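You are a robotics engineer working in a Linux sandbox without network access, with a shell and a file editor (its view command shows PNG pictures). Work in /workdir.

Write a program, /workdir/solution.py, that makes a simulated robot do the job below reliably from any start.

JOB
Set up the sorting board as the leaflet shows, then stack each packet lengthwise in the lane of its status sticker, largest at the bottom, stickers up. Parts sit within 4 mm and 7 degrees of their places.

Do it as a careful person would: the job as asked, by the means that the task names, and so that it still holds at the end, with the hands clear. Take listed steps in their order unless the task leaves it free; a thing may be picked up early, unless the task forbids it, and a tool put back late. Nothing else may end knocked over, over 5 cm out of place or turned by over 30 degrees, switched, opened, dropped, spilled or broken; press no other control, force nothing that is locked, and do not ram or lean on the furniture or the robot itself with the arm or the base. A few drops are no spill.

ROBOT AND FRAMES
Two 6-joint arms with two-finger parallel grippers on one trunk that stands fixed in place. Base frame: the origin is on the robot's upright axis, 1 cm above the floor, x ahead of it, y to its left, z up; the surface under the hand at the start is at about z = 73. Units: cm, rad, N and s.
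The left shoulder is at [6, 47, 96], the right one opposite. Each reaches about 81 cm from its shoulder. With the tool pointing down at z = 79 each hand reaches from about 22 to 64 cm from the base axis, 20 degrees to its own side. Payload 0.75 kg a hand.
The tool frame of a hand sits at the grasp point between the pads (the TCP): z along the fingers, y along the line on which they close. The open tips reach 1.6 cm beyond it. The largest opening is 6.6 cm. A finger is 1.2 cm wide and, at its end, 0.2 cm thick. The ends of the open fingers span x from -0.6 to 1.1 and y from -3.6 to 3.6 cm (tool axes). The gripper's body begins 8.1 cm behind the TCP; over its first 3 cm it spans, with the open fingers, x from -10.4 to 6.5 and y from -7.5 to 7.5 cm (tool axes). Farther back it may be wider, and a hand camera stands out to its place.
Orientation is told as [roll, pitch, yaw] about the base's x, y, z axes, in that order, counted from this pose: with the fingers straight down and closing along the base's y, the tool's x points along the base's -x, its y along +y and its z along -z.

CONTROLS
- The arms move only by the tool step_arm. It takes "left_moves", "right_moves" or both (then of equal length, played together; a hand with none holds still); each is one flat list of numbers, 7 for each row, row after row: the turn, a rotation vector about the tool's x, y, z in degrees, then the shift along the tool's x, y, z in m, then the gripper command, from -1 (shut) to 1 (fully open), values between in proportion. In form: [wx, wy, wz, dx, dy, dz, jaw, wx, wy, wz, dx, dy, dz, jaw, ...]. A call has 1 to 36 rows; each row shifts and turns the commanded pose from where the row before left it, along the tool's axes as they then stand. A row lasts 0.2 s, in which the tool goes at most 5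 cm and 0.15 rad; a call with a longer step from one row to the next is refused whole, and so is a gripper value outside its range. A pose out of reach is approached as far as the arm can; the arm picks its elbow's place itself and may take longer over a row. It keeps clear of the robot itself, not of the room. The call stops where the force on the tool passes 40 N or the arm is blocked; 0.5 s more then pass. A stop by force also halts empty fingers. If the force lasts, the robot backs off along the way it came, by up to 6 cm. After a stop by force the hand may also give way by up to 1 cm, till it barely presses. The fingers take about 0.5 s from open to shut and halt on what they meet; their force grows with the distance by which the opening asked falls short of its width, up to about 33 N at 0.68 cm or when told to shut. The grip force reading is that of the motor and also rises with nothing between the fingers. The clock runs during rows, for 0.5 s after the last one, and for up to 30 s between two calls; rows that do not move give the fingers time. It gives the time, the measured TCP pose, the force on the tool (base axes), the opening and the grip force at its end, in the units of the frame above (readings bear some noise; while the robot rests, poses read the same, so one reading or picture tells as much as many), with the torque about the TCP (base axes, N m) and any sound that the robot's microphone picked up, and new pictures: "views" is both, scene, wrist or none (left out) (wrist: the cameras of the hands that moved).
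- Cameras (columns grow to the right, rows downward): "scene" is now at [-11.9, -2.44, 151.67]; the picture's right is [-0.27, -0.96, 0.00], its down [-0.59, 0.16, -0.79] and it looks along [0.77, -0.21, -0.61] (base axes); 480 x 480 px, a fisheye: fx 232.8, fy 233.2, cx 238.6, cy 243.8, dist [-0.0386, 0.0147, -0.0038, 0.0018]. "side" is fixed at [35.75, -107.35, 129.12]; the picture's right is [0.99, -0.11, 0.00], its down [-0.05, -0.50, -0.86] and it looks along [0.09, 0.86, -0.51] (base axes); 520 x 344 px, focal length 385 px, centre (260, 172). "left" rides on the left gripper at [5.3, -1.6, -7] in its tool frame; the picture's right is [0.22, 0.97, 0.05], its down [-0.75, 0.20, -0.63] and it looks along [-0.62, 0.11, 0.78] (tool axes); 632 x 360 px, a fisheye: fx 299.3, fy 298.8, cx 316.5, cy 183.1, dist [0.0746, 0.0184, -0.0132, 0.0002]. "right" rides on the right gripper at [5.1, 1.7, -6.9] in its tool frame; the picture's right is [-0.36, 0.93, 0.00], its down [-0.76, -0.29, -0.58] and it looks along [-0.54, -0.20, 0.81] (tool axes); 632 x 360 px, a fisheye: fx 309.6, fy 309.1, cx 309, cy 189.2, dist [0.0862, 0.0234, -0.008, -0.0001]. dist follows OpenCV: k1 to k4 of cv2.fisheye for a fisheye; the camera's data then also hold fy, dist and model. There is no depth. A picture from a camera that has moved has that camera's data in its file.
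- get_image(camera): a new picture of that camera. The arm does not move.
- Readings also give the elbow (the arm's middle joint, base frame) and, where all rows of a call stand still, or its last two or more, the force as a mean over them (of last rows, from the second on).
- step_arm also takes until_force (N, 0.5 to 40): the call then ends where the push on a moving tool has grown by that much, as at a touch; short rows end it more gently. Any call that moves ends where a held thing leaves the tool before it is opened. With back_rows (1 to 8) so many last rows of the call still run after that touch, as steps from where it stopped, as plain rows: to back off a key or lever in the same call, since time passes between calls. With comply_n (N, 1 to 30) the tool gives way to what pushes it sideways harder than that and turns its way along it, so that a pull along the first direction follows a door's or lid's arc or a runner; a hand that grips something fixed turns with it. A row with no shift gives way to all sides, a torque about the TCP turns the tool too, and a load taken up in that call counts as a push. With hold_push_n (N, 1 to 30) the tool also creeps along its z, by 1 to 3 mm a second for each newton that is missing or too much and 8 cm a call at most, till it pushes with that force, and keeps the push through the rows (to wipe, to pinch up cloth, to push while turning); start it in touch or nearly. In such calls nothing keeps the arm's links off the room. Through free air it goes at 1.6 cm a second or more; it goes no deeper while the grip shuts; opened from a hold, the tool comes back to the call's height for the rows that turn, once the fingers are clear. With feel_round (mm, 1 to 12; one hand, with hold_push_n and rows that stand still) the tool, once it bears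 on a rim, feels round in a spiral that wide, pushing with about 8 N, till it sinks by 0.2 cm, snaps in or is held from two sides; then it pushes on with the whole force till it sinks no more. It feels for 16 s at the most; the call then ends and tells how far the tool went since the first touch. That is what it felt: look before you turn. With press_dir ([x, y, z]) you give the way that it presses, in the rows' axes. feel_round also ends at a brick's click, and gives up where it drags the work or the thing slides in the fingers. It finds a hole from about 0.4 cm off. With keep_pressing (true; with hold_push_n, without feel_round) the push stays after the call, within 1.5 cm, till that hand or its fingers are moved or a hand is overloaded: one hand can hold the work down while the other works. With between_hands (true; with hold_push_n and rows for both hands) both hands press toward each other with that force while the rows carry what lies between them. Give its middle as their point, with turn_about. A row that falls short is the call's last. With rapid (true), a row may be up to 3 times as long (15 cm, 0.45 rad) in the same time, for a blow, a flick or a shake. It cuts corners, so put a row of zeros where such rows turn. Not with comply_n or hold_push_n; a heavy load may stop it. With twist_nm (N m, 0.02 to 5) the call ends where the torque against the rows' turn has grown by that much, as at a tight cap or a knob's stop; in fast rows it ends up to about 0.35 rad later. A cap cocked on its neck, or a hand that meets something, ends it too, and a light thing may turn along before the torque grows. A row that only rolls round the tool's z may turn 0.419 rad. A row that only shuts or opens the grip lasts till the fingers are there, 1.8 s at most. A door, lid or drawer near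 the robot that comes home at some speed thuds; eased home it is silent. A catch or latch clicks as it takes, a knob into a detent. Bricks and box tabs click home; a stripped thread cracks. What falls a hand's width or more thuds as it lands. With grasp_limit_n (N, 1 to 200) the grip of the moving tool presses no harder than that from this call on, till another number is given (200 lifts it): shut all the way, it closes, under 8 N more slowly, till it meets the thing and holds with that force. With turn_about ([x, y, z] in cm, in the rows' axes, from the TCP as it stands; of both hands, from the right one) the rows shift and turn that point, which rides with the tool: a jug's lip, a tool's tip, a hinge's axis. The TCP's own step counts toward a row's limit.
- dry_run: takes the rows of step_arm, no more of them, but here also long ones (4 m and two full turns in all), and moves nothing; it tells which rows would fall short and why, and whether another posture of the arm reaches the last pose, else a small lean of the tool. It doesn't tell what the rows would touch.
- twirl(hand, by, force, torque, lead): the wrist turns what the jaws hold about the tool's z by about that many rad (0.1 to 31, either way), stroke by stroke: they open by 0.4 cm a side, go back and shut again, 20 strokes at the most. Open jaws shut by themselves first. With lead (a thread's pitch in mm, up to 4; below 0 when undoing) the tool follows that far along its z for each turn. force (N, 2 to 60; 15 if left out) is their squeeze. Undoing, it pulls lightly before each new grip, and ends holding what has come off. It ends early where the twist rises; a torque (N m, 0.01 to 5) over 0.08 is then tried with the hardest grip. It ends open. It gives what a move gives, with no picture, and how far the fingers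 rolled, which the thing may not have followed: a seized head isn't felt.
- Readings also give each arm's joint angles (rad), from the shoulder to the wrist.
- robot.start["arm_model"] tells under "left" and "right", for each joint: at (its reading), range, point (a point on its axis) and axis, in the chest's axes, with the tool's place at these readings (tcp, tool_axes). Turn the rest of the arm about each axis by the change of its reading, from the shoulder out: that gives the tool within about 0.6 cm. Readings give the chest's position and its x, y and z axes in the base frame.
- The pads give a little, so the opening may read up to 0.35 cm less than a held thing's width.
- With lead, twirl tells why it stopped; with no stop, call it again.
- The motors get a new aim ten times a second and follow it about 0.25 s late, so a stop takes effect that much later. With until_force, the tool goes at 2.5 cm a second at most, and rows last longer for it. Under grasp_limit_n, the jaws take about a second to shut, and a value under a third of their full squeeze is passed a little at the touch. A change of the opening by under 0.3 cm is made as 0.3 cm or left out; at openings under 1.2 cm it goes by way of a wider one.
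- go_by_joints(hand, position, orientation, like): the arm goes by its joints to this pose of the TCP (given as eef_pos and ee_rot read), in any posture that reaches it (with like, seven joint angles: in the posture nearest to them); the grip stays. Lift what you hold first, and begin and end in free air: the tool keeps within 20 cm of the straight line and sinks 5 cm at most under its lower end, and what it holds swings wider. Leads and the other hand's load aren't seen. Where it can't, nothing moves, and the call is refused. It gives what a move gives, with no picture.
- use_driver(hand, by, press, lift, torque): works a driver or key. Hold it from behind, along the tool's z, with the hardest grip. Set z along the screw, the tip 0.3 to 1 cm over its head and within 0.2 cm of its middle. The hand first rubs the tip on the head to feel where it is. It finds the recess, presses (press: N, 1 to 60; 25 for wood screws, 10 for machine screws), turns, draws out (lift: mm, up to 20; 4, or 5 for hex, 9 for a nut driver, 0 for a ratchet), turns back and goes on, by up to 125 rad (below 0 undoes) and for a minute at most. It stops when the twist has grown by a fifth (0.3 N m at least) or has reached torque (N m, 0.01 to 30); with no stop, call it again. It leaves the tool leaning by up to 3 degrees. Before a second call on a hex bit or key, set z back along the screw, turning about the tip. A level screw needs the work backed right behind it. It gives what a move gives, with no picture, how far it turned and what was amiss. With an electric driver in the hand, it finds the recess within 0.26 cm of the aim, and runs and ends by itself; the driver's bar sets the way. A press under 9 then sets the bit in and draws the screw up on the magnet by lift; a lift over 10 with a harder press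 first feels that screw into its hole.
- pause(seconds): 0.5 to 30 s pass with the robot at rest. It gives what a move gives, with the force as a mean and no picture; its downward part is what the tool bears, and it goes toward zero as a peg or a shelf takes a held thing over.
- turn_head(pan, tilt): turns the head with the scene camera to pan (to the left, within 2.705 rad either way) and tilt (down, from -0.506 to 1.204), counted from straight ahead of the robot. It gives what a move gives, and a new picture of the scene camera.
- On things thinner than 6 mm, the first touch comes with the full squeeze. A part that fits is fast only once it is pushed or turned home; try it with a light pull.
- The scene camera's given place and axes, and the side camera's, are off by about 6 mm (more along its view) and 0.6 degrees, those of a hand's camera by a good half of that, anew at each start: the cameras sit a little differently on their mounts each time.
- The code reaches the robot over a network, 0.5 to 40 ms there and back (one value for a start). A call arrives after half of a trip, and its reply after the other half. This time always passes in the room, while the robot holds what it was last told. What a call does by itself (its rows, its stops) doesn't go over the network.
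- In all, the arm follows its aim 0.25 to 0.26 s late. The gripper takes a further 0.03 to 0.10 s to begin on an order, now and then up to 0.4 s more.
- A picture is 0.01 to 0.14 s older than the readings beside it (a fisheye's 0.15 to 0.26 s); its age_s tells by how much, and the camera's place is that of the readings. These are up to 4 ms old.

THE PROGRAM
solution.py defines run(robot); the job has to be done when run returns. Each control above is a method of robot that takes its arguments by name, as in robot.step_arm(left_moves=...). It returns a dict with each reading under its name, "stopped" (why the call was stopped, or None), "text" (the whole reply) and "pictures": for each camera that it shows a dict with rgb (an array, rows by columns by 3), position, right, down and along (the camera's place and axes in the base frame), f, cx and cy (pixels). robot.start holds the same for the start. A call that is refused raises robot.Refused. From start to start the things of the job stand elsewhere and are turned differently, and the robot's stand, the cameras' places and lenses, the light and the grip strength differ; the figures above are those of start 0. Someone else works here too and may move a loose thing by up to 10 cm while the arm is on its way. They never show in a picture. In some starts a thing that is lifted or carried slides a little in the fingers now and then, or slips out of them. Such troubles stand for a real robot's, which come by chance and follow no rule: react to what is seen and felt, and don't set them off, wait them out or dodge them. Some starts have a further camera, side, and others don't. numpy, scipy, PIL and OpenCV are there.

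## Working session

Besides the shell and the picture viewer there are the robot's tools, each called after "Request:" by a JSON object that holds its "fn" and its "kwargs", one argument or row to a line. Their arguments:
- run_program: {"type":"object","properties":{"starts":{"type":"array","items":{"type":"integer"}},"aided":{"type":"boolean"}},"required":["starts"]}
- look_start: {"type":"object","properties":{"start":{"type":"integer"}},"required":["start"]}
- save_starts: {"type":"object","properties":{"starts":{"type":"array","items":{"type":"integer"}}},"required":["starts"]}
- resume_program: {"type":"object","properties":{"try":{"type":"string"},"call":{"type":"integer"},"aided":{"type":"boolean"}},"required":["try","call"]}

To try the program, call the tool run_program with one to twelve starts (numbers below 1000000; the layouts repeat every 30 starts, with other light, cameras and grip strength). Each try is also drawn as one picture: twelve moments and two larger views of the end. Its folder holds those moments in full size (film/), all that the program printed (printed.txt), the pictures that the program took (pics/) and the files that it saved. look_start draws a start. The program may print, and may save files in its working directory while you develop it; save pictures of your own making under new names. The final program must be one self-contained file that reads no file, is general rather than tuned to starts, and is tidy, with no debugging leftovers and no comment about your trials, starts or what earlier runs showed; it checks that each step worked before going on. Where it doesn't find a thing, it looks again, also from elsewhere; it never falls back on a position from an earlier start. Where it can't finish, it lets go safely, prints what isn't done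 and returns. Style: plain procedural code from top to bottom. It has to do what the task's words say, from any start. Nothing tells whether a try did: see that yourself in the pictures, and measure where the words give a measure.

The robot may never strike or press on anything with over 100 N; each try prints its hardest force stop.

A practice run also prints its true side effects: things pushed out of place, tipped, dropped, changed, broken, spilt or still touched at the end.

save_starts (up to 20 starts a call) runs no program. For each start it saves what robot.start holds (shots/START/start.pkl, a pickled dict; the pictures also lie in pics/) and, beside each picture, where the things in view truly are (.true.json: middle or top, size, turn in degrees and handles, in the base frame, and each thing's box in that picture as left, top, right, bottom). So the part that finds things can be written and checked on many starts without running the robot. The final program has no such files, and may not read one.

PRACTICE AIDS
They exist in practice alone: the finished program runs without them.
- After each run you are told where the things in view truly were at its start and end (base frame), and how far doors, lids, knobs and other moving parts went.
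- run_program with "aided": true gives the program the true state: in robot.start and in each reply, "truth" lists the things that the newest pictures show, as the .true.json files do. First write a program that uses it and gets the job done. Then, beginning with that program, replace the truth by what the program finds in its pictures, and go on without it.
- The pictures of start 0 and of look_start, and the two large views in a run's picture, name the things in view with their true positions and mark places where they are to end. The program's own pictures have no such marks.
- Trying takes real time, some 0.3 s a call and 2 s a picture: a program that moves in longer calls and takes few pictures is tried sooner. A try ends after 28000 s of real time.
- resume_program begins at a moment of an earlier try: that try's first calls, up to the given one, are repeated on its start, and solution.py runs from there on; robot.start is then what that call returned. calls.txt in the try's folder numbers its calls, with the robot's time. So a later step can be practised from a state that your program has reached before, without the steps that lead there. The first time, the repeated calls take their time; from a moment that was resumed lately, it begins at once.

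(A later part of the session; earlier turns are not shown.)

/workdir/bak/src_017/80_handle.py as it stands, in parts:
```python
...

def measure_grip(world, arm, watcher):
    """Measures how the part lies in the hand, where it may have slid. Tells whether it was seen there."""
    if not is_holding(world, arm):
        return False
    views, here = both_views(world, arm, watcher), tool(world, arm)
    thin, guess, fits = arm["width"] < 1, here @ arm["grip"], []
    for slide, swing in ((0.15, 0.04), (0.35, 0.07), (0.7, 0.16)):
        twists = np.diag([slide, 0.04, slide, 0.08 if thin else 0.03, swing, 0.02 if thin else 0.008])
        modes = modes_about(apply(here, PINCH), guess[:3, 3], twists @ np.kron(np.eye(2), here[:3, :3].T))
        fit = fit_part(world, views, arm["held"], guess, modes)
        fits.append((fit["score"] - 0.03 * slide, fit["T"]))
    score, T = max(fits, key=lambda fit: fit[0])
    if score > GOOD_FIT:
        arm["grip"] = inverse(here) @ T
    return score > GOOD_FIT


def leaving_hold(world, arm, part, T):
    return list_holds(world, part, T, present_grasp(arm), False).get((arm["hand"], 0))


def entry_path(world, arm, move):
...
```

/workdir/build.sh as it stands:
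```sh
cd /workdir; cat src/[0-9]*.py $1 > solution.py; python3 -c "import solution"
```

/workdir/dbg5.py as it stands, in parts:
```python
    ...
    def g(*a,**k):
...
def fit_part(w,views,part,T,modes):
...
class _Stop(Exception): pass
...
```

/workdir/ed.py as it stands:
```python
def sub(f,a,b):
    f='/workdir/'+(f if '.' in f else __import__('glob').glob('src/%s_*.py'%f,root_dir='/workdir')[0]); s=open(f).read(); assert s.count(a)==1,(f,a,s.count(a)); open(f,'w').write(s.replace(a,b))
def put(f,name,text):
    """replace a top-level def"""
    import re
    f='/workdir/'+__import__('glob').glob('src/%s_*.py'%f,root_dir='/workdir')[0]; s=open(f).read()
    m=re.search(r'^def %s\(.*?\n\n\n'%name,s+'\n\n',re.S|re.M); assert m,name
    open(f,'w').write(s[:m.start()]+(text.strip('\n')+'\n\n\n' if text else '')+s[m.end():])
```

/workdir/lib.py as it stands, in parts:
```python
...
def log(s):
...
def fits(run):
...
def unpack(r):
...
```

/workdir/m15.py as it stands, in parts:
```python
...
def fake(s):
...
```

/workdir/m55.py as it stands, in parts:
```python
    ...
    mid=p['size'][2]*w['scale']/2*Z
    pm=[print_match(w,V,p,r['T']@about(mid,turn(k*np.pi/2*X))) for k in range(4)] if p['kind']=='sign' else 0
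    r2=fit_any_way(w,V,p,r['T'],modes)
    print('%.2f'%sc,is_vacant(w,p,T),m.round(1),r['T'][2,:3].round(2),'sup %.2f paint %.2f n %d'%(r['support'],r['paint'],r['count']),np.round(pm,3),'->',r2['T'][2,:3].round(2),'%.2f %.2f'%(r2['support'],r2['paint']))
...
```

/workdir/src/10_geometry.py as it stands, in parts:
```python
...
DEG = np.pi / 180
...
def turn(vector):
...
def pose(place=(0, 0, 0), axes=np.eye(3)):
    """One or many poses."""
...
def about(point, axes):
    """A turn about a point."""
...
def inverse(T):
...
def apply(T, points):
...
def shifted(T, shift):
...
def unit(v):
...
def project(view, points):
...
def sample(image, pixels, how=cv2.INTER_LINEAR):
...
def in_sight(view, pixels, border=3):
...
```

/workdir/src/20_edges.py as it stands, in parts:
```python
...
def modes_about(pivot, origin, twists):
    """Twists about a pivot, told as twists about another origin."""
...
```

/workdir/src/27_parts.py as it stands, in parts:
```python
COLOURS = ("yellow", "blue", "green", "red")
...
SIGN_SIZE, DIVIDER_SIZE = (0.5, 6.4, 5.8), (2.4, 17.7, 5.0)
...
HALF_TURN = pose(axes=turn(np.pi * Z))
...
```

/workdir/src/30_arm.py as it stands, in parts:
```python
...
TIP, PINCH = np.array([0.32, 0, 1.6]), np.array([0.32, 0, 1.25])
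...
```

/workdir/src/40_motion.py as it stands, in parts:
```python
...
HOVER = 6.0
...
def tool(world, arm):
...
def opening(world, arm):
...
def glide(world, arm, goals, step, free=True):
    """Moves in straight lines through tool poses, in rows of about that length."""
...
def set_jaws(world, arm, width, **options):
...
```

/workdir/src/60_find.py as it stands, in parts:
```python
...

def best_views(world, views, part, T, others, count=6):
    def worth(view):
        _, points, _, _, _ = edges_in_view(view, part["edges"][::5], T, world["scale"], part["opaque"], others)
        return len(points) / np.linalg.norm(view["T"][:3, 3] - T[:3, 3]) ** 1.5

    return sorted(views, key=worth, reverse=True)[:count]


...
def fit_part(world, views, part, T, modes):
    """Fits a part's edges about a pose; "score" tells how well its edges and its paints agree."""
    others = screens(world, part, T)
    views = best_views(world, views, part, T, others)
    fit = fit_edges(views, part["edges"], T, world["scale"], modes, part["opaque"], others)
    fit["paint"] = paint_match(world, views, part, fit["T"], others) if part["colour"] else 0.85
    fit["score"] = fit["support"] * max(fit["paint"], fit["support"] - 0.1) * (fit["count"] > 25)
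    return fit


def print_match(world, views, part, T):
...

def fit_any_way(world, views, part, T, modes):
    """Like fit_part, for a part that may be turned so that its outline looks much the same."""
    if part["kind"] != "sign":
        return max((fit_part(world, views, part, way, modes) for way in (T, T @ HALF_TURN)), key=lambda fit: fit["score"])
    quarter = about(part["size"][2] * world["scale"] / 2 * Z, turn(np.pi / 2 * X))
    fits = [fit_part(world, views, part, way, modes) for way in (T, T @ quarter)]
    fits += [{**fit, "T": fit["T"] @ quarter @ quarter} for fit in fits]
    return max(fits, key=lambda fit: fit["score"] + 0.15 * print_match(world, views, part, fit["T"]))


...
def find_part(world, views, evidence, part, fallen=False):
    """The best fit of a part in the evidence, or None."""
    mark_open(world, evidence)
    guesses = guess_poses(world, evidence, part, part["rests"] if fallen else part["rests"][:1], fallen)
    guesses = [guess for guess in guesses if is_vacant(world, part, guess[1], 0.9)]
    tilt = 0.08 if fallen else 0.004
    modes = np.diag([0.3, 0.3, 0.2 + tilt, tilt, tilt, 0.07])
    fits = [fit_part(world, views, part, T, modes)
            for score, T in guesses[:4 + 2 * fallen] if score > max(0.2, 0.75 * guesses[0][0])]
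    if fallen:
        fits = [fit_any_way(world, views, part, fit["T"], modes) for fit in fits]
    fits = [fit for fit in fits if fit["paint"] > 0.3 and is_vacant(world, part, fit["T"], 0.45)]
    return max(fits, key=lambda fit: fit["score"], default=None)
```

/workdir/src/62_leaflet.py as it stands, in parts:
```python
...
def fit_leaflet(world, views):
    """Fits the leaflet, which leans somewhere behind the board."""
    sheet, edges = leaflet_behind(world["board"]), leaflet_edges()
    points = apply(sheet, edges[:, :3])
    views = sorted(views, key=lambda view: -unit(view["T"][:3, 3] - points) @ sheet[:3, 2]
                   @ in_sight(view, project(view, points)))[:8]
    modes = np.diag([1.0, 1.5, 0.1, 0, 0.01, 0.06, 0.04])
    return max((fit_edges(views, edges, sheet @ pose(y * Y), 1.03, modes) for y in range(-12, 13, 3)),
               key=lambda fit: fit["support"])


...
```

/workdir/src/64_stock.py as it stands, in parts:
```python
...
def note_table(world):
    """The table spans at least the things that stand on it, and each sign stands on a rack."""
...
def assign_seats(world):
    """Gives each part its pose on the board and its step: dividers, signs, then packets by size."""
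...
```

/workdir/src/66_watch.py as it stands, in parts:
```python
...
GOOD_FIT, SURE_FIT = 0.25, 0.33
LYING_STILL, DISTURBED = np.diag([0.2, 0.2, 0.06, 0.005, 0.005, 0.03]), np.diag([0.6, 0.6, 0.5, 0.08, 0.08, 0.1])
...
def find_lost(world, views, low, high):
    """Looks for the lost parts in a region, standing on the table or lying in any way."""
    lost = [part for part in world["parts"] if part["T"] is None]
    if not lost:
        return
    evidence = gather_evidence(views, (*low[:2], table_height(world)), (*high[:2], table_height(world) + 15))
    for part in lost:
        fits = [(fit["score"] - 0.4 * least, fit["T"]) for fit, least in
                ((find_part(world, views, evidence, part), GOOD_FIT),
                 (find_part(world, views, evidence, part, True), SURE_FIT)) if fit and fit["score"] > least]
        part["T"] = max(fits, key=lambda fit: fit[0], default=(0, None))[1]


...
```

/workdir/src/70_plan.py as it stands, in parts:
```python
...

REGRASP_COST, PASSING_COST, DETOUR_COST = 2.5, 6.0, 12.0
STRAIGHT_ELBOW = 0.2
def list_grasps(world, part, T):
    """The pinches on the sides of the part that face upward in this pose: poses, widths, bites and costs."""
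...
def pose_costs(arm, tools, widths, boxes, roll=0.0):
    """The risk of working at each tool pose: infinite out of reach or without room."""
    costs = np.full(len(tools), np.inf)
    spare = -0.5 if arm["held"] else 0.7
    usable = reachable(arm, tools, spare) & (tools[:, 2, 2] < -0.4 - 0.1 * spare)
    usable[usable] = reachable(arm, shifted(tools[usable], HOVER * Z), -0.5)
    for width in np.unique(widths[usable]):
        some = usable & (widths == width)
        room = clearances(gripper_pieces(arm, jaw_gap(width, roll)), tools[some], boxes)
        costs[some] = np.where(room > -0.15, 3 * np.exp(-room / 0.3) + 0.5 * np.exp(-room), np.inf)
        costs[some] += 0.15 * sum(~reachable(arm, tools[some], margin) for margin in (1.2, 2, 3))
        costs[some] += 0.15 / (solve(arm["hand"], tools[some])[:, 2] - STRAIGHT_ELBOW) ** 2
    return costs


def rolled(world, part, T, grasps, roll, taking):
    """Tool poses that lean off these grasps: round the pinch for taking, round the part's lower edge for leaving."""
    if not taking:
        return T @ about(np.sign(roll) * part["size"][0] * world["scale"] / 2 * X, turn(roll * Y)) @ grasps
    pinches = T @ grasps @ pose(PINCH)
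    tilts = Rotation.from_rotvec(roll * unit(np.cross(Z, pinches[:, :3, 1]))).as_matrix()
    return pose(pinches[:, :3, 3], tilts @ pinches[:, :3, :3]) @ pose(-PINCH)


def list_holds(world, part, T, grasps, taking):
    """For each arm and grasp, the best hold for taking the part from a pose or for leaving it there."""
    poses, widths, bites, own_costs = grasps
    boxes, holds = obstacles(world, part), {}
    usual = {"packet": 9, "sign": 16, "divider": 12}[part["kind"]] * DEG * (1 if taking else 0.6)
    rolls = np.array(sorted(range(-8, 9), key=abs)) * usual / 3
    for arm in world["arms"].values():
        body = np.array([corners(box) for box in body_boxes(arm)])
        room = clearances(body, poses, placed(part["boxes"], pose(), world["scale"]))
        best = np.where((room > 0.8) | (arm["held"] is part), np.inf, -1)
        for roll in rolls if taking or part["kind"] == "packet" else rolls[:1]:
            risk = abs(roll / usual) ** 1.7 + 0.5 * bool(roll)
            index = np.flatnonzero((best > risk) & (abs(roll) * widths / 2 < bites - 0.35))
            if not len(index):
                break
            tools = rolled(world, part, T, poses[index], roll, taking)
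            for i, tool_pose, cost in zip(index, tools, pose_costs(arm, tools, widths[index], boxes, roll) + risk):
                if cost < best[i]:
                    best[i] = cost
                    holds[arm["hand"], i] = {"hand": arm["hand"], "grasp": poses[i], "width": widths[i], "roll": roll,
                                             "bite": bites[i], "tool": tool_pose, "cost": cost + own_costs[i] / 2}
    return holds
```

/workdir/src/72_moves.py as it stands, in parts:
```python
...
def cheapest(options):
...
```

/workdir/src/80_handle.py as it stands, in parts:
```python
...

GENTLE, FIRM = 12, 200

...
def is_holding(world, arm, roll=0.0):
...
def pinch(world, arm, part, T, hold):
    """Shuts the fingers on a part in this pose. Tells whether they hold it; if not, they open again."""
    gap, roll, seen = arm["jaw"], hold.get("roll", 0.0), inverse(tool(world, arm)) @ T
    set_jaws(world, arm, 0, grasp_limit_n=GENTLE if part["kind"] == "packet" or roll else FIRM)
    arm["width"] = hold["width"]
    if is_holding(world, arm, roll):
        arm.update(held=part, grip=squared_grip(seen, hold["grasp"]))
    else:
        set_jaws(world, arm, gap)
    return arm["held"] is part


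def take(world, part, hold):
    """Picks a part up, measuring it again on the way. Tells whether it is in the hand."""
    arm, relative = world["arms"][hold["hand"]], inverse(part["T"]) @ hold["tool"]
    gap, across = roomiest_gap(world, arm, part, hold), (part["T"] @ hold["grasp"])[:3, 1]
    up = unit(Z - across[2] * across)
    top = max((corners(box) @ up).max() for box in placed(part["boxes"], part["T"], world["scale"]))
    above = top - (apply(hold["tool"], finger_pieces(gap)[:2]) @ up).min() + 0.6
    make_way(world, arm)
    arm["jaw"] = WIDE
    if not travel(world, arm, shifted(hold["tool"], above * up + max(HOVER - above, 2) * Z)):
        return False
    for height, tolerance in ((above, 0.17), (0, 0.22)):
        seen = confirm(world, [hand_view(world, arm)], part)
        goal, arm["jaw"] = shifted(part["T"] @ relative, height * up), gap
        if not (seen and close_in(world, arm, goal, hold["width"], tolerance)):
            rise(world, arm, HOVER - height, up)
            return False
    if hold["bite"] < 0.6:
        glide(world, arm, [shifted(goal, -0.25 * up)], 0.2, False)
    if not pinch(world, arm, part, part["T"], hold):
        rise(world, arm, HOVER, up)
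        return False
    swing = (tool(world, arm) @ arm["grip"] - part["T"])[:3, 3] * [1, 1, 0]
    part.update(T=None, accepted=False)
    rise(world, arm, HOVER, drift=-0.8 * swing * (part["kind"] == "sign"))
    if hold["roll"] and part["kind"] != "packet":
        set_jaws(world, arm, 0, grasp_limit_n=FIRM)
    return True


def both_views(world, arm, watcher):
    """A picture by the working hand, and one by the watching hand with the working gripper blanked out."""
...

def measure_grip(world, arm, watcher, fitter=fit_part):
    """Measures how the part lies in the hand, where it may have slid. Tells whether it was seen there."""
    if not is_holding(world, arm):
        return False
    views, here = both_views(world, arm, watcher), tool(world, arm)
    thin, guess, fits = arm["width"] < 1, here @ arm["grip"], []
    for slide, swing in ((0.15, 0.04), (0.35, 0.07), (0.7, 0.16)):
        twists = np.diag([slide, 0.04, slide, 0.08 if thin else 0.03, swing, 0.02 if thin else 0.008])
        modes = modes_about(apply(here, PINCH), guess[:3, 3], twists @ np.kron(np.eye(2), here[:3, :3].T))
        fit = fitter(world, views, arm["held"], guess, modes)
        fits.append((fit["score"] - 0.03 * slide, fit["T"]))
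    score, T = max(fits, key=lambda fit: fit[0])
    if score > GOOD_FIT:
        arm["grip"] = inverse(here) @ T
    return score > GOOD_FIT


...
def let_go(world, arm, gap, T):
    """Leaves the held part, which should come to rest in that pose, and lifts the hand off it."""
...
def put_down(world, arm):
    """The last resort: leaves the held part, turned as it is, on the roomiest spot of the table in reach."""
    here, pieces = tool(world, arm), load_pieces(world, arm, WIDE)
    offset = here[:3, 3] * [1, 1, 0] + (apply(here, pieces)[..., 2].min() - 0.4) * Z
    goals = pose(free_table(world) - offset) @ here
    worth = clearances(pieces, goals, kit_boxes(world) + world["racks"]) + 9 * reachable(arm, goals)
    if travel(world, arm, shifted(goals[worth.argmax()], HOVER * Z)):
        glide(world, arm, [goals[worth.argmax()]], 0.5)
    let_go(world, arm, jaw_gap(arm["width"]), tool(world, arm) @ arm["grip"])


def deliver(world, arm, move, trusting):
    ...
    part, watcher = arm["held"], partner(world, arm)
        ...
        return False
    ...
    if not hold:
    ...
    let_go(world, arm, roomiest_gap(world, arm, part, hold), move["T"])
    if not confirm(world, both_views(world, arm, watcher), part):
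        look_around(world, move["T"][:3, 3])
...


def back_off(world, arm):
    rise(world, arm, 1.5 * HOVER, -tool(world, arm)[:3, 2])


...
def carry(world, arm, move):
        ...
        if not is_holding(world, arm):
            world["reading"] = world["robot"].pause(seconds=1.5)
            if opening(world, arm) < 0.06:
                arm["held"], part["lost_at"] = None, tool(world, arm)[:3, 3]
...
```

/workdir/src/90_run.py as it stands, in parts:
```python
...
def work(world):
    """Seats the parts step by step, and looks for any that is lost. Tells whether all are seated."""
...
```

```bash
cd /workdir && cat > e1.py <<'EOF'
from ed import *
import re
s=open('src/62_leaflet.py').read(); open('src/62_leaflet.py','w').write(re.sub(r"    print\(.*\n","",s))
sub('62','1.03, modes','1.05, modes')
put('60','print_match','')
sub('60','def best_views(','''def stray_print(world, views, part, T):
    """The share of a sign's print that, in this pose, lies on the blank strip at its foot."""
    y, z = np.meshgrid(np.arange(-2.6, 2.7, 0.15), np.arange(0.5, 5.4, 0.15))
    stray, total = 0.0, 1.0
    for view in views:
        facing = unit(view["T"][:3, 3] - T[:3, 3]) @ T[:3, 0]
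        face = np.dstack([0 * y + np.sign(facing) * SIGN_SIZE[0] / 2, y, z])
        pixels = project(view, apply(T, face * world["scale"]))
        painted = in_sight(view, pixels) & (sample(view["paint"], pixels, 0) == COLOURS.index(part["colour"]))
        seen = cv2.erode(cv2.dilate(np.uint8(painted), np.ones((5, 5))), np.ones((9, 9)))
        strokes = cv2.morphologyEx(np.log(sample(view["rgb"], pixels).mean(2) + 10), cv2.MORPH_BLACKHAT, np.ones((7, 7)))
        ink = np.clip(strokes - 0.04, 0, 0.1) * seen * max(abs(facing) - 0.25, 0)
        stray, total = stray + ink[z < 1.9].sum(), total + ink.sum()
    return stray / total


def best_views(''')
sub('60','''(fit["count"] > 25)
''','''(fit["count"] > 25)
    if part["kind"] == "sign":
        fit["score"] *= 1 - stray_print(world, views, part, fit["T"])
''')
put('60','fit_any_way','''
def fit_any_way(world, views, part, T, modes):
    """Like fit_part, for a part that may be turned so that its outline looks much the same."""
    ways = [T, T @ HALF_TURN]
    if part["kind"] == "sign":
        ways = [T @ about(part["size"][2] * world["scale"] / 2 * Z, turn(k * np.pi / 2 * X)) for k in range(4)]
    return max((fit_part(world, views, part, way, modes) for way in ways), key=lambda fit: fit["score"])
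''')
EOF
python3 e1.py; cat > m64.py <<'EOF'
from lib import *
for d in sorted(glob.glob('runs/01[678]*')):
    R=[]
    for r in fits(d[5:]):
        if 'sign' in r['name'] and r['fit']['support']>.55 and r['fit']['T'][2,2]>.99 and r['fit']['T'][2,3]<78:
            w,V,p=unpack(r); T=r['fit']['T']
            R.append([len(V)]+[stray_print(w,V,p,T@about(p['size'][2]*w['scale']/2*Z,turn(k*np.pi/2*X))) for k in range(4)])
    if R:
        R=np.array(R); A=R[R[:,0]==2]; print(d[5:],len(R),'right max %.2f'%R[:,1].max(),'two views: wrong min',A[:,2:].min(1).round(2))
EOF
python3 m64.py; sed -i 's/print_match/stray_print/' m55.py; python3 m55.py 017_start38/lost_383 | head -3;  python3 m55.py 017_start38/lost_466 | head -3; python3 m55.py 018_start37/lost_472 | head -3;
```

```text
016_start30 35 right max 0.20 two views: wrong min [0.19 0.21 0.28 0.06 0.04 0.29 0.18 0.16 0.28 0.07 0.07 0.26 0.19 0.19 0.28 0.13 0.13 0.29]
016_start31 31 right max 0.14 two views: wrong min [0.23 0.3  0.22 0.28 0.13 0.15 0.26 0.18 0.13 0.28]
016_start32 28 right max 0.13 two views: wrong min [0.01 0.2  0.2  0.18 0.27 0.   0.23 0.05 0.27 0.2  0.23 0.22]
016_start33 13 right max 0.25 two views: wrong min [0.15 0.26 0.18 0.28 0.18 0.16 0.29]
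017_start34 37 right max 0.63 two views: wrong min [0.   0.01 0.01 0.05 0.2  0.19 0.2  0.28 0.24 0.24 0.24 0.3  0.29 0.29 0.29 0.18]
017_start35 37 right max 0.24 two views: wrong min [0.12 0.12 0.12 0.29 0.14 0.15 0.15 0.3  0.03 0.03 0.03 0.27 0.09 0.09 0.09 0.28 0.15 0.15 0.17 0.3 ]
017_start36 44 right max 0.28 two views: wrong min [0.29 0.21 0.21 0.21 0.22 0.22 0.22 0.28 0.05 0.05 0.05 0.02 0.03 0.03 0.29 0.08 0.08 0.08 0.07 0.07 0.07 0.26 0.1  0.1  0.1  0.12 0.12 0.12 0.3 ]
017_start38 59 right max 0.29 two views: wrong min [0.02 0.02 0.02 0.04 0.06 0.04 0.27 0.08 0.08 0.08 0.26 0.17 0.17 0.16 0.12 0.12 0.12 0.25 0.18 0.18 0.18 0.14 0.14 0.14 0.28 0.13 0.12 0.12 0.17 0.17 0.17 0.28 0.16
 0.16 0.18 0.16 0.16 0.16 0.28]
017_start43 42 right max 0.17 two views: wrong min [0.18 0.18 0.18 0.19 0.19 0.19 0.28 0.02 0.02 0.02 0.29 0.29 0.29 0.29 0.3  0.14 0.14 0.14 0.22 0.21 0.22 0.28]
017_start63 49 right max 0.29 two views: wrong min [0.17 0.17 0.17 0.13 0.12 0.13 0.29 0.2  0.2  0.2  0.17 0.17 0.17 0.28 0.12 0.12 0.12 0.09 0.09 0.09 0.27 0.13 0.13 0.13 0.1  0.1  0.1  0.27 0.19 0.19 0.19 0.18 0.17
 0.17 0.27]
018_start37 21 right max 0.17 two views: wrong min [0.27 0.26 0.24 0.26]
018_start51 11 right max 0.21 two views: wrong min [0.29 0.28 0.29]
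018_start68 31 right max 0.23 two views: wrong min [0.29 0.27 0.29 0.28 0.26 0.29 0.29]
018_start73 22 right max 0.18 two views: wrong min [0.27 0.29 0.28 0.26 0.28 0.29]
018_start93 23 right max 0.32 two views: wrong min [0.27 0.27 0.27 0.26 0.31]
table 73.01261636942543 5
table 73.01261636942543 5
table 74.5406857166265 5Traceback (most recent call last):
  File "/workdir/m55.py", line 18, in <module>
    print('%.2f'%sc,is_vacant(w,p,T),m.round(1),r['T'][2,:3].round(2),'sup %.2f paint %.2f n %d'%(r['support'],r['paint'],r['count']),np.round(pm,3),'->',r2['T'][2,:3].round(2),'%.2f %.2f'%(r2['support'],r2['paint']))
                    ~~~~~~~~~^^^^^^^
TypeError: is_vacant() missing 1 required positional argument: 'slack'
Traceback (most recent call last):
  File "/workdir/m55.py", line 18, in <module>
    print('%.2f'%sc,is_vacant(w,p,T),m.round(1),r['T'][2,:3].round(2),'sup %.2f paint %.2f n %d'%(r['support'],r['paint'],r['count']),np.round(pm,3),'->',r2['T'][2,:3].round(2),'%.2f %.2f'%(r2['support'],r2['paint']))
                    ~~~~~~~~~^^^^^^^
TypeError: is_vacant() missing 1 required positional argument: 'slack'
Traceback (most recent call last):
  File "/workdir/m55.py", line 18, in <module>
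    print('%.2f'%sc,is_vacant(w,p,T),m.round(1),r['T'][2,:3].round(2),'sup %.2f paint %.2f n %d'%(r['support'],r['paint'],r['count']),np.round(pm,3),'->',r2['T'][2,:3].round(2),'%.2f %.2f'%(r2['support'],r2['paint']))
                    ~~~~~~~~~^^^^^^^
TypeError: is_vacant() missing 1 required positional argument: 'slack'
```

```bash
cd /workdir && cat > e1.py <<'EOF'
from ed import *
sub('60','''    if part["kind"] == "sign":
        fit["score"] *= 1 - stray_print(world, views, part, fit["T"])
''','''    fit["rank"] = fit["score"] * (1 - stray_print(world, views, part, fit["T"]) if part["kind"] == "sign" else 1)
''')
sub('60','''"""Fits a part's edges about a pose; "score" tells how well its edges and its paints agree."""''',
'''"""Fits a part's edges about a pose. "score" tells how well edges and paints agree; "rank" counts print too."""''')
sub('60','''for way in ways), key=lambda fit: fit["score"])''','''for way in ways), key=lambda fit: fit["rank"])''')
sub('60','''    return max(fits, key=lambda fit: fit["score"], default=None)''','''    return max(fits, key=lambda fit: fit["rank"], default=None)''')
sub('66','''(fit["score"] - 0.4 * least''','''(fit["rank"] - 0.4 * least''')
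put('66','confirm','''
def confirm(world, views, part, modes=LYING_STILL, least=GOOD_FIT, any_way=False):
    """Measures a part about the pose where it is thought to be. Tells whether it is there."""
    fit = (fit_any_way if any_way else fit_part)(world, views, part, part["T"], modes)
    if fit["score"] > least:
        part["T"] = fit["T"]
    return fit["score"] > least
''')
put('80','measure_grip','''
def measure_grip(world, arm, watcher):
    """Measures how the part lies in the hand, where it may have slid or swung. Tells whether it was seen there."""
    if not is_holding(world, arm):
        return False
    views, here, thin = both_views(world, arm, watcher), tool(world, arm), arm["width"] < 1

    def fit_about(slide, swing, swung=0.0):
        guess = here @ about(PINCH, turn(swung * Y)) @ arm["grip"]
        twists = np.diag([slide, 0.04, slide, 0.08 if thin else 0.03, swing, 0.02 if thin else 0.008])
        modes = modes_about(apply(here, PINCH), guess[:3, 3], twists @ np.kron(np.eye(2), here[:3, :3].T))
        fit = fit_part(world, views, arm["held"], guess, modes)
        return {"T": fit["T"], **{key: fit[key] - 0.03 * slide - 0.06 * bool(swung) for key in ("score", "rank")}}

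    fit = max(fit_about(0.15, 0.04), fit_about(0.35, 0.07), fit_about(0.7, 0.16), key=lambda fit: fit["score"])
    if fit["score"] < 0.42:
        fit = max(fit, *(fit_about(0.9, 0.13, a * DEG) for a in range(-90, 91, 20)), key=lambda fit: fit["rank"])
    if fit["score"] > GOOD_FIT:
        arm["grip"] = inverse(here) @ fit["T"]
    return fit["score"] > GOOD_FIT
''')
sub('80','''    back_off(world, arm)
    measure_grip(world, other, arm, fit_any_way)
''','''    back_off(world, arm)
''')
sub('80','''HOVER * Z)):
        return False
    if arm["width"] > 1''','''HOVER * Z)):
        rise(world, arm, 2)
        measure_grip(world, arm, None)
        return False
    if arm["width"] > 1''')
sub('80','''both_views(world, arm, watcher), part):''','''both_views(world, arm, watcher), part, any_way=part["lost_at"] is not None):''')
sub('80','''            world["reading"] = world["robot"].pause(seconds=1.5)
            if opening(world, arm) < 0.06:''','''            set_jaws(world, arm, 0)
            if opening(world, arm) < 0.06 + 0.15 * arm["width"]:''')
sub('80','GENTLE, FIRM = 12, 200','LIGHT, GENTLE, FIRM = 6, 12, 200')
put('80','rise','''
def rise(world, arm, height, way=Z):
    """Straight up or along another way, slowly at first."""
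    here = tool(world, arm)
    return glide(world, arm, [shifted(here, h * way) for h in (0.2, 0.5, 1, 1.5, 2, height)], 1.2)
''')
sub('80','''GENTLE if part["kind"] == "packet" or roll else FIRM)''','''GENTLE if part["kind"] == "packet" else LIGHT if roll else FIRM)''')
sub('80','''    swing = (tool(world, arm) @ arm["grip"] - part["T"])[:3, 3] * [1, 1, 0]
    part.update(T=None, accepted=False)
    rise(world, arm, HOVER, drift=-0.8 * swing * (part["kind"] == "sign"))
    if hold["roll"] and part["kind"] != "packet":
        set_jaws(world, arm, 0, grasp_limit_n=FIRM)
    return True
''','''    return lift(world, arm, hold, gap)
''')
sub('80','''def take(''','''def lift(world, arm, hold, gap):
    """Lifts the pinched part. Tells whether it came free; if it sticks, the fingers leave it."""
    part, start = arm["held"], tool(world, arm)[2, 3]
    if not any(rise(world, arm, HOVER) or tool(world, arm)[2, 3] > start + 2.5 for _ in range(3)):
        let_go(world, arm, gap, part["T"])
        return False
    part.update(T=None, accepted=False)
    if hold["roll"] and part["kind"] != "packet":
        set_jaws(world, arm, 0, grasp_limit_n=FIRM)
    if part["kind"] == "packet" and abs(apply(hold["grasp"], TIP)[1]) > 2.5:
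        measure_grip(world, arm, None)
    return True


def take(''')
sub('70','''    tilts = Rotation.from_rotvec(roll * unit(np.cross(Z, pinches[:, :3, 1]))).as_matrix()
''','''    axes = pinches[:, :3, 0] if part["kind"] == "sign" else unit(np.cross(Z, pinches[:, :3, 1]))
    tilts = Rotation.from_rotvec(roll * axes).as_matrix()
''')
sub('70','"sign": 16','"sign": 12')
sub('70','REGRASP_COST, PASSING_COST, DETOUR_COST = 2.5, 6.0, 12.0','REGRASP_COST, PASSING_COST, DETOUR_COST = 2.5, 4.0, 12.0')
sub('70','np.where(room > -0.15,','np.where(room > -0.2 + 0.15 * spare,')
EOF
python3 e1.py; sed -i 's/is_vacant(w,p,T)/is_vacant(w,p,T,.9)/' m55.py; python3 m55.py 017_start38/lost_383 | head -3;  python3 m55.py 017_start38/lost_466 | head -3; python3 m55.py 018_start37/lost_472 | head -3; cat m18.py m15.py
```

```text
table 73.01261636942543 5
1.08 True [ 73.1 -50.6  75.3] [-0.83  0.    0.56] sup 0.54 paint 1.00 n 611 [0.153 0.303 0.357 0.299] -> [-0.83  0.    0.56] 0.53 1.00
1.07 True [ 73.  -50.6  75.4] [ 0.83  0.   -0.56] sup 0.54 paint 1.00 n 611 [0.364 0.311 0.175 0.298] -> [ 0.83 -0.    0.56] 0.54 1.00
table 73.01261636942543 5
0.70 False [ 54.5 -27.4  77.8] [ 0.01  0.26 -0.96] sup 0.65 paint 0.78 n 508 [0.39  0.315 0.006 0.274] -> [ 0.01 -0.26  0.97] 0.66 0.78
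0.70 False [ 54.  -39.9  76.4] [ 0.8  -0.28 -0.53] sup 0.29 paint 0.42 n 392 [0.207 0.22  0.349 0.263] -> [ 0.8   0.55 -0.25] 0.32 0.45
table 74.5406857166265 5
1.11 True [ 34.4 -11.3  74.7] [-1.    0.08 -0.05] sup 0.56 paint 0.97 n 631 [0.    0.307 0.422 0.276] -> [-1.    0.09 -0.04] 0.56 0.97
1.09 True [ 34.5 -11.4  74.7] [1.   0.08 0.04] sup 0.56 paint 0.95 n 631 [0.438 0.307 0.    0.285] -> [ 1.   -0.09 -0.04] 0.55 0.97
from m15 import *
for s in range(int(sys.argv[1]),int(sys.argv[2])):
    w=fake(s); note_table(w); assign_seats(w); t0=time.time(); out=[]; w['parts']=[p for p in w['parts'] if p['T'] is not None]
    def make_move(w,p,m):
        p['tries']+=1; p['T']=m['T']; c=m['take']['cost']+m['leave']['cost']*m['last']
        if c>4 or (p['kind']!='packet' and not m['last']): out.append(''.join(x[0] for x in p['name'].split())+':'+m['take']['hand'][0]+'%.0f'%c+('' if m['last'] else 'H' if m['take']['hand']!=m['leave']['hand'] else 'P' if m['depth'] else 'T'))
    sys.modules["lib"].make_move=make_move; print(s,work(w),sum(p['tries'] for p in w['parts']),'%.0fs'%(time.time()-t0),' '.join(out),flush=True)
from lib import *
import sys,os
CN={'done':'green','pending':'yellow','process':'blue','problem':'red'}
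def fake(s):
    S=start(s)
    class R: start=S
    w=make_world(R); tr=truth(s)
    B=pickle.load(open('boards.pkl','rb')) if os.path.exists('boards.pkl') else {}
    if s not in B: B[s]=find_board(make_view(S['pictures']['scene']))['T']; pickle.dump(B,open('boards.pkl','wb'))
    d=[t for t in tr if 'divider' in t['name']]; k=d[0]['size'][1]/17.7; th=d[0]['foot_top_z'][0]
    w['scale']=k; w['board']=B[s].copy(); e=np.array(S['pictures']['scene']['position']); w['board'][:3,3]=e+(B[s][:3,3]-e)*(th+PLATE*k-e[2])/(B[s][2,3]-e[2]); w['surveyed']=True; w['order']=COLOURS
    w['leaflet']=placed(LEAFLET_BOXES,leaflet_behind(w['board']),1); N={p['name']:p for p in w['parts']}; n=0
    for t in tr:
        W=t['name'].split(); T=pose((*t['centre'][:2],t['foot_top_z'][0]),turn(Z*t['yaw']*DEG))
        if W[-1]=='divider':
            n+=1
            if n<5: N['divider %d'%n]['T']=T
        elif W[-1]=='sign': N[W[0]+' sign']['T']=T@pose(axes=turn(Z*np.pi/2))
        else: N['%s %s packet'%(W[0],CN[W[-2]])]['T']=T
    return w
def desc(h,T):
    g=h['grasp']; tip=apply(g,TIP); return '%s c%.1f l%.0f s%.1f z%.1f r%.0f'%(h['hand'][0],h['cost'],np.arcsin(g[1,2])/DEG,tip[1],tip[2],h['roll']/DEG)
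if __name__=='__main__':
  for s in range(int(sys.argv[1]),int(sys.argv[2])):
    w=fake(s); k=w['scale']; P=w['parts']; H={c:0 for c in COLOURS}; t0=time.time(); out=[]
    for i,p in enumerate(P[15:]+P[11:15]+P[:11]):
        if p['kind']=='divider': G=pose((0,SLOTS[i]*k,0),turn(-Z*np.pi/2))
        elif p['kind']=='sign': G=pose((POCKET_X*k,LANES[COLOURS.index(p['colour'])]*k,0))
        else: G=pose((0,LANES[COLOURS.index(p['colour'])]*k,H[p['colour']]),turn(-Z*np.pi/2)); H[p['colour']]+=p['size'][2]*k
        G=w['board']@G; gr=list_grasps(w,p,G)
        for tag,T,tk in (('pick',p['T'],True),('place',G,False)):
            if T is None: continue
            hs=list_holds(w,p,T,gr,tk); b=min(hs.values(),key=lambda h:h['cost'],default=None)
            if b is None or b['cost']>3: out.append('%s %s: %s'%(tag,p['name'].replace(' packet',''),desc(b,T) if b else 'NONE'))
        p['T']=G
    print(s,w['board'][:2,3].round(),'%.2f %.0fs'%(k,time.time()-t0),' | '.join(out),flush=True)
```

```bash
cd /workdir && python3 - <<'EOF'
from ed import *
sub('60','guess[1], 0.9)]','guess[1], 1.2)]')
EOF
cat > m18.py <<'EOF'
from m15 import *
for s in range(int(sys.argv[1]),int(sys.argv[2])):
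    w=fake(s); note_table(w); assign_seats(w); t0=time.time(); out=[]; w['parts']=[p for p in w['parts'] if p['T'] is not None]
    def make_move(w,p,m):
        p['tries']+=1; p['T']=m['T']; c=m['take']['cost']+m['leave']['cost']*m['last']; g=m['take']['grasp']; off=abs(apply(g,TIP)[1]); H=m['take']['hand']!=m['leave']['hand']
        if H: p['T']=w['board']@p['seat']
        tag=''
        if p['kind']=='sign' and m['take']['roll']: tag='(r%.0f l%.0f)'%(abs(m['take']['roll'])/DEG,abs(np.arcsin(g[1,2]))/DEG)
        if p['kind']=='packet' and off>3: tag='(o%.1f)'%off
        if tag or c>4 or H or (p['kind']!='packet' and not m['last']): out.append(''.join(x[0] for x in p['name'].split())+':%.0f'%c+('' if m['last'] else 'H' if H else 'P' if m['depth'] else 'T')+tag)
    sys.modules["lib"].make_move=make_move; print(s,'' if work(w) else 'FAIL',sum(p['tries'] for p in w['parts']),' '.join(out),flush=True)
EOF
(python3 m18.py 0 15 > a.txt &  python3 m18.py 15 30 > b.txt; wait); cat a.txt b.txt
```

```text
0  23 rs:1P gs:0P bs:2(r8 l22) ys:3(r16 l15)
1  22 ys:2(r8 l15) gs:3(r8 l30)
2  20 gs:2P(r8 l45)
3  24 rs:4P(r20 l30) gs:3(r12 l15) bs:4(r16 l38) ys:6(r24 l30) lbp:4(o5.5)
4  22 ys:3(r12 l15) gs:3(r12 l38) lbp:3(o4.2)
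5  19 ys:0P mgp:5
6  20 gs:0P
7  21 bs:1P ys:2(r8 l45)
8  24 gs:2P(r8 l30) bs:4(r16 l45) rs:5(r24 l22) ys:6(r24 l38) lyp:4(o3.0) mrp:4T
9  23 gs:2(r4 l15) rs:2(r8 l22)
10  21 rs:2P(r12 l22) gs:3(r12 l30) lbp:4(o5.3)
11  21 rs:1P bs:2(r8 l22) ys:3(r12 l38)
12  21 rs:1P gs:0P
13  24 rs:4P(r20 l38) gs:6P(r28 l45)
14  20 rs:2(r8 l15) bs:2(r8 l30)
15  19 rs:1P mrp:3(o3.8)
16  22 bs:2P(r12 l30) rs:3(r12 l38)
17  20 rs:0P gs:1(r4 l7) ys:2(r4 l22) lyp:5(o5.2)
18  20 ys:4(r16 l22) gs:5(r20 l38)
19  20 
20  19 rs:1(r4 l7) bs:2(r8 l15) lrp:3(o4.2)
21  24 gs:2(r8 l7) rs:2(r8 l22) ys:3(r12 l30) bs:5(r20 l38) lbp:4(o5.4)
22  21 rs:1P(r4 l22) gs:2(r8 l38) lbp:4(o5.2)
23  18 bs:2(r8 l22) gs:3(r8 l38)
24  21 rs:1P
25  20 rs:1P gs:2(r8 l15) ys:3(r12 l30)
26  21 rs:1P gs:2P(r8 l45) myp:4(o3.3)
27  21 rs:1P(r4 l45) ys:3(r12 l45)
28  19 ys:4(r20 l22) bs:4(r20 l15)
29  20 rs:0P bs:2(r4 l22)
```

```bash
cd /workdir && cat > dbg7.py <<'EOF'
_work=work
def work(w):
    global GENTLE
    P=w['parts']; seated=is_seated
    globals()['is_seated']=lambda w,p: p['kind']!='sign' or seated(w,p)
    _work(w)
    forces=list(np.random.default_rng(int(w['scale']*1000)).permutation([15,17,19,21,23,25,27,29,31]))
    for p in P[:11]:
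        h=p['T'] is not None and cheapest(list_holds(w,p,p['T'],list_grasps(w,p,p['T']),True).values())
        if not h or h['cost']>3 or not forces: continue
        GENTLE=int(forces.pop()); a=w['arms'][h['hand']]
        globals()['lift']=lambda w,a,h,gap:(print(p['name'],GENTLE,w['reading'][a['hand']+'_grasp_force'],end='; '),let_go(w,a,gap,p['T']))
        take(w,p,h)
    raise _Stop('end')
EOF
sh build.sh "dbg0.py dbg5.py dbg7.py"
```

```text
(no output)
```

Request:
{"fn": "run_program", "kwargs": {
  "starts": [51,73,93,78],
  "aided": true
}}

```text
start 51: the program ran to its end; ended at 675 s after 302 calls; force stops 0; side effects: none; picture: runs/019_start51/film.png
truly, at the start (base frame, cm): short lane divider middle [37.2, 6.0, 76.2], turned -3.0 degrees; short lane divider middle [37.7, -14.3, 76.2], turned 170.0 degrees; short lane divider middle [45.4, 9.8, 76.2], turned -11.0 degrees; short lane divider middle [44.9, -11.3, 76.2], turned -10.0 degrees; yellow lane sign middle [69.6, 35.2, 77.1], turned -89.0 degrees; blue lane sign middle [70.3, 24.4, 77.1], turned 88.0 degrees; green lane sign middle [67.2, -46.5, 77.1], turned 88.0 degrees; red lane sign middle [67.7, -36.4, 77.1], turned -92.0 degrees; large done packet middle [43.6, 40.8, 75.9], turned 85.0 degrees; large problem packet middle [42.3, 23.3, 76.1], turned -95.0 degrees; large in process packet middle [41.3, -30.6, 76.0], turned 92.0 degrees; large pending packet middle [41.2, -47.6, 75.8], turned -106.0 degrees; medium pending packet middle [46.5, -37.7, 75.4], turned 86.0 degrees; medium problem packet middle [62.2, 29.0, 75.7], turned -91.0 degrees; medium done packet middle [47.9, 30.8, 75.5], turned -104.0 degrees; small in process packet middle [61.3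, 38.6, 75.2], turned 147.0 degrees
truly, at the end (base frame, cm): short lane divider middle [37.2, 6.0, 76.2], turned -3.0 degrees; short lane divider middle [37.7, -14.3, 76.2], turned 170.0 degrees; short lane divider middle [45.4, 9.8, 76.2], turned -11.0 degrees; short lane divider middle [44.9, -11.3, 76.2], turned -10.0 degrees; yellow lane sign middle [51.1, 9.8, 77.4], turned -92.0 degrees; blue lane sign middle [50.7, -0.2, 77.4], turned 87.0 degrees; green lane sign middle [50.2, -10.1, 77.4], turned 87.0 degrees; red lane sign middle [49.8, -20.1, 77.4], turned -92.0 degrees; large done packet middle [43.6, 40.7, 75.9], turned 85.0 degrees; large problem packet middle [42.3, 23.4, 76.1], turned -95.0 degrees; large in process packet middle [41.3, -30.6, 76.0], turned 92.0 degrees; large pending packet middle [41.2, -47.6, 75.8], turned -106.0 degrees; medium pending packet middle [46.4, -37.7, 75.4], turned 86.0 degrees; medium problem packet middle [62.2, 29.1, 75.7], turned -91.0 degrees; medium done packet middle [47.9, 30.8, 75.5], turned -104.0 degrees; small in process packet middle [61.2, 38.7, 75.2], turned 147.0 degrees
large yellow packet 27 24.2; large blue packet 23 19.4; large green packet 31 31.3; large red packet 29 25.1; medium yellow packet 21 18.8; medium green packet 25 21.8; medium red packet 19 18.2; small yellow packet 17 15.4; small blue packet 15 15.5; ABORT end

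start 73: the program ran to its end; ended at 909 s after 432 calls; force stops 0; side effects: none; picture: runs/019_start73/film.png
truly, at the start (base frame, cm): short lane divider middle [36.1, 0.3, 76.9], turned 1.0 degrees; short lane divider middle [33.1, -20.3, 76.9], turned -4.0 degrees; short lane divider middle [41.8, -5.2, 76.9], turned -10.0 degrees; short lane divider middle [40.9, -25.6, 76.9], turned 152.0 degrees; yellow lane sign middle [61.7, -49.5, 77.8], turned -97.0 degrees; blue lane sign middle [59.6, -58.0, 77.8], turned -96.0 degrees; green lane sign middle [68.9, 11.5, 77.8], turned 83.0 degrees; red lane sign middle [69.1, 21.5, 77.8], turned 84.0 degrees; large done packet middle [44.7, 26.2, 76.7], turned -98.0 degrees; large problem packet middle [41.5, 12.5, 76.8], turned -96.0 degrees; large in process packet middle [36.4, -42.3, 76.7], turned 68.0 degrees; large pending packet middle [33.6, -59.7, 76.6], turned -106.0 degrees; medium pending packet middle [43.0, 19.5, 76.2], turned 82.0 degrees; medium problem packet middle [61.2, 17.3, 76.5], turned -95.0 degrees; medium done packet middle [32.6, -51.2, 76.3], turned -116.0 degrees; small in process packet middle [61.6, 27.4, 76.0], turned 142.0 degrees
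truly, at the end (base frame, cm): short lane divider middle [36.1, 0.3, 76.9], turned 1.0 degrees; short lane divider middle [33.1, -20.3, 76.9], turned -4.0 degrees; short lane divider middle [41.8, -5.2, 76.9], turned -10.0 degrees; short lane divider middle [40.9, -25.6, 76.9], turned 152.0 degrees; yellow lane sign middle [49.0, -2.8, 78.1], turned -97.0 degrees; blue lane sign middle [48.0, -12.1, 78.1], turned 83.0 degrees; green lane sign middle [46.8, -21.4, 78.1], turned -97.0 degrees; red lane sign middle [45.8, -30.8, 78.1], turned 83.0 degrees; large done packet middle [44.8, 26.3, 76.7], turned -97.0 degrees; large problem packet middle [41.5, 12.8, 76.8], turned -95.0 degrees; large in process packet middle [36.4, -42.3, 76.7], turned 68.0 degrees; large pending packet middle [33.7, -59.7, 76.6], turned -106.0 degrees; medium pending packet middle [43.1, 19.4, 76.2], turned 82.0 degrees; medium problem packet middle [52.8, 16.5, 76.5], turned -179.0 degrees; medium done packet middle [32.5, -51.3, 76.3], turned -116.0 degrees; small in process packet middle [61.6, 27.4, 76.0], turned 142.0 degrees
large yellow packet 23 20.2; large blue packet 25 22.8; large green packet 15 14.3; large red packet 27 29.7; medium yellow packet 21 19.7; medium green packet 17 17.0; medium red packet 29 30.2; small yellow packet 19 17.3; small blue packet 31 30.1; ABORT end

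start 93: the program ran to its end; ended at 791 s after 359 calls; force stops 0; side effects: none; picture: runs/019_start93/film.png
truly, at the start (base frame, cm): short lane divider middle [38.4, 9.2, 75.6], turned -4.0 degrees; short lane divider middle [38.4, -12.2, 75.6], turned -2.0 degrees; short lane divider middle [45.4, 7.6, 75.6], turned 1.0 degrees; short lane divider middle [47.0, 44.4, 75.6], turned 97.0 degrees; yellow lane sign middle [72.3, 27.0, 76.5], turned -93.0 degrees; blue lane sign middle [69.9, -33.4, 76.5], turned -91.0 degrees; green lane sign middle [69.6, -43.8, 76.5], turned -91.0 degrees; red lane sign middle [71.5, 37.6, 76.5], turned -91.0 degrees; large done packet middle [62.6, 32.1, 75.3], turned 92.0 degrees; large problem packet middle [47.0, 25.6, 75.5], turned -110.0 degrees; large in process packet middle [44.4, -27.6, 75.4], turned -94.0 degrees; large pending packet middle [42.4, -47.7, 75.2], turned -92.0 degrees; medium pending packet middle [46.3, 37.1, 74.8], turned 103.0 degrees; medium problem packet middle [58.4, 41.3, 75.1], turned 116.0 degrees; medium done packet middle [62.7, 24.8, 74.9], turned 90.0 degrees; small in process packet middle [45.4, -15.1, 74.6], turned -33.0 degrees
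truly, at the end (base frame, cm): short lane divider middle [38.4, 9.2, 75.6], turned -4.0 degrees; short lane divider middle [38.4, -12.2, 75.6], turned -2.0 degrees; short lane divider middle [45.4, 7.6, 75.6], turned 1.0 degrees; short lane divider middle [47.0, 44.4, 75.6], turned 97.0 degrees; yellow lane sign middle [52.2, 12.7, 76.8], turned -91.0 degrees; blue lane sign middle [51.9, 2.4, 76.8], turned -92.0 degrees; green lane sign middle [51.7, -7.7, 76.8], turned -91.0 degrees; red lane sign middle [74.3, 38.6, 74.2], turned -91.0 degrees; large done packet middle [62.6, 32.2, 75.3], turned 92.0 degrees; large problem packet middle [47.0, 25.8, 75.5], turned -110.0 degrees; large in process packet middle [44.4, -27.7, 75.4], turned -94.0 degrees; large pending packet middle [42.4, -47.5, 75.2], turned -92.0 degrees; medium pending packet middle [46.3, 37.1, 74.8], turned 103.0 degrees; medium problem packet middle [58.4, 41.3, 75.1], turned 116.0 degrees; medium done packet middle [62.7, 24.9, 74.9], turned 90.0 degrees; small in process packet middle [45.4, -15.0, 74.6], turned -33.0 degrees
large yellow packet 27 23.7; large blue packet 29 25.1; large green packet 25 21.1; large red packet 19 18.4; medium yellow packet 21 18.5; medium green packet 23 19.8; medium red packet 15 12.0; small yellow packet 17 15.7; small blue packet 31 30.1; ABORT end

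start 78: the program ran to its end; ended at 693 s after 306 calls; force stops 0; side effects: none; picture: runs/019_start78/film.png
truly, at the start (base frame, cm): short lane divider middle [36.0, 10.8, 76.0], turned -5.0 degrees; short lane divider middle [30.4, -15.3, 76.0], turned -9.0 degrees; short lane divider middle [43.9, 10.3, 76.0], turned 4.0 degrees; short lane divider middle [38.4, -14.9, 76.0], turned 21.0 degrees; yellow lane sign middle [68.4, 25.9, 76.8], turned -99.0 degrees; blue lane sign middle [59.9, -46.2, 76.8], turned -96.0 degrees; green lane sign middle [69.2, 34.8, 76.8], turned -97.0 degrees; red lane sign middle [60.9, -36.4, 76.8], turned -96.0 degrees; large done packet middle [39.2, -28.4, 75.7], turned -93.0 degrees; large problem packet middle [53.7, 40.0, 75.9], turned -100.0 degrees; large in process packet middle [42.3, 26.2, 75.8], turned 105.0 degrees; large pending packet middle [33.3, -49.4, 75.6], turned -88.0 degrees; medium pending packet middle [40.8, 39.8, 75.2], turned -1.0 degrees; medium problem packet middle [54.1, 22.0, 75.5], turned 105.0 degrees; medium done packet middle [30.8, -40.5, 75.3], turned 1.0 degrees; small in process packet middle [59.5, 31.1, 75.0], turned 88.0 degrees
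truly, at the end (base frame, cm): short lane divider middle [36.0, 10.8, 76.0], turned -5.0 degrees; short lane divider middle [30.4, -15.3, 76.0], turned -9.0 degrees; short lane divider middle [43.9, 10.3, 76.0], turned 4.0 degrees; short lane divider middle [38.4, -14.9, 76.0], turned 21.0 degrees; yellow lane sign middle [47.3, 10.2, 77.1], turned -96.0 degrees; blue lane sign middle [46.4, 0.7, 77.1], turned -96.0 degrees; green lane sign middle [45.5, -8.9, 77.1], turned -96.0 degrees; red lane sign middle [44.4, -18.4, 77.1], turned -96.0 degrees; large done packet middle [39.2, -28.4, 75.7], turned -93.0 degrees; large problem packet middle [53.7, 40.1, 75.9], turned -100.0 degrees; large in process packet middle [42.3, 26.1, 75.8], turned 105.0 degrees; large pending packet middle [33.3, -49.5, 75.6], turned -88.0 degrees; medium pending packet middle [40.8, 39.8, 75.2], turned -1.0 degrees; medium problem packet middle [54.1, 22.1, 75.5], turned 106.0 degrees; medium done packet middle [30.9, -40.5, 75.3], turned 0.0 degrees; small in process packet middle [59.7, 31.2, 75.0], turned 88.0 degrees
large yellow packet 19 18.3; large blue packet 21 19.1; large green packet 29 25.1; large red packet 17 15.3; medium yellow packet 31 30.6; medium green packet 25 21.1; medium red packet 27 23.1; small yellow packet 23 19.7; small blue packet 15 15.0; ABORT end
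```

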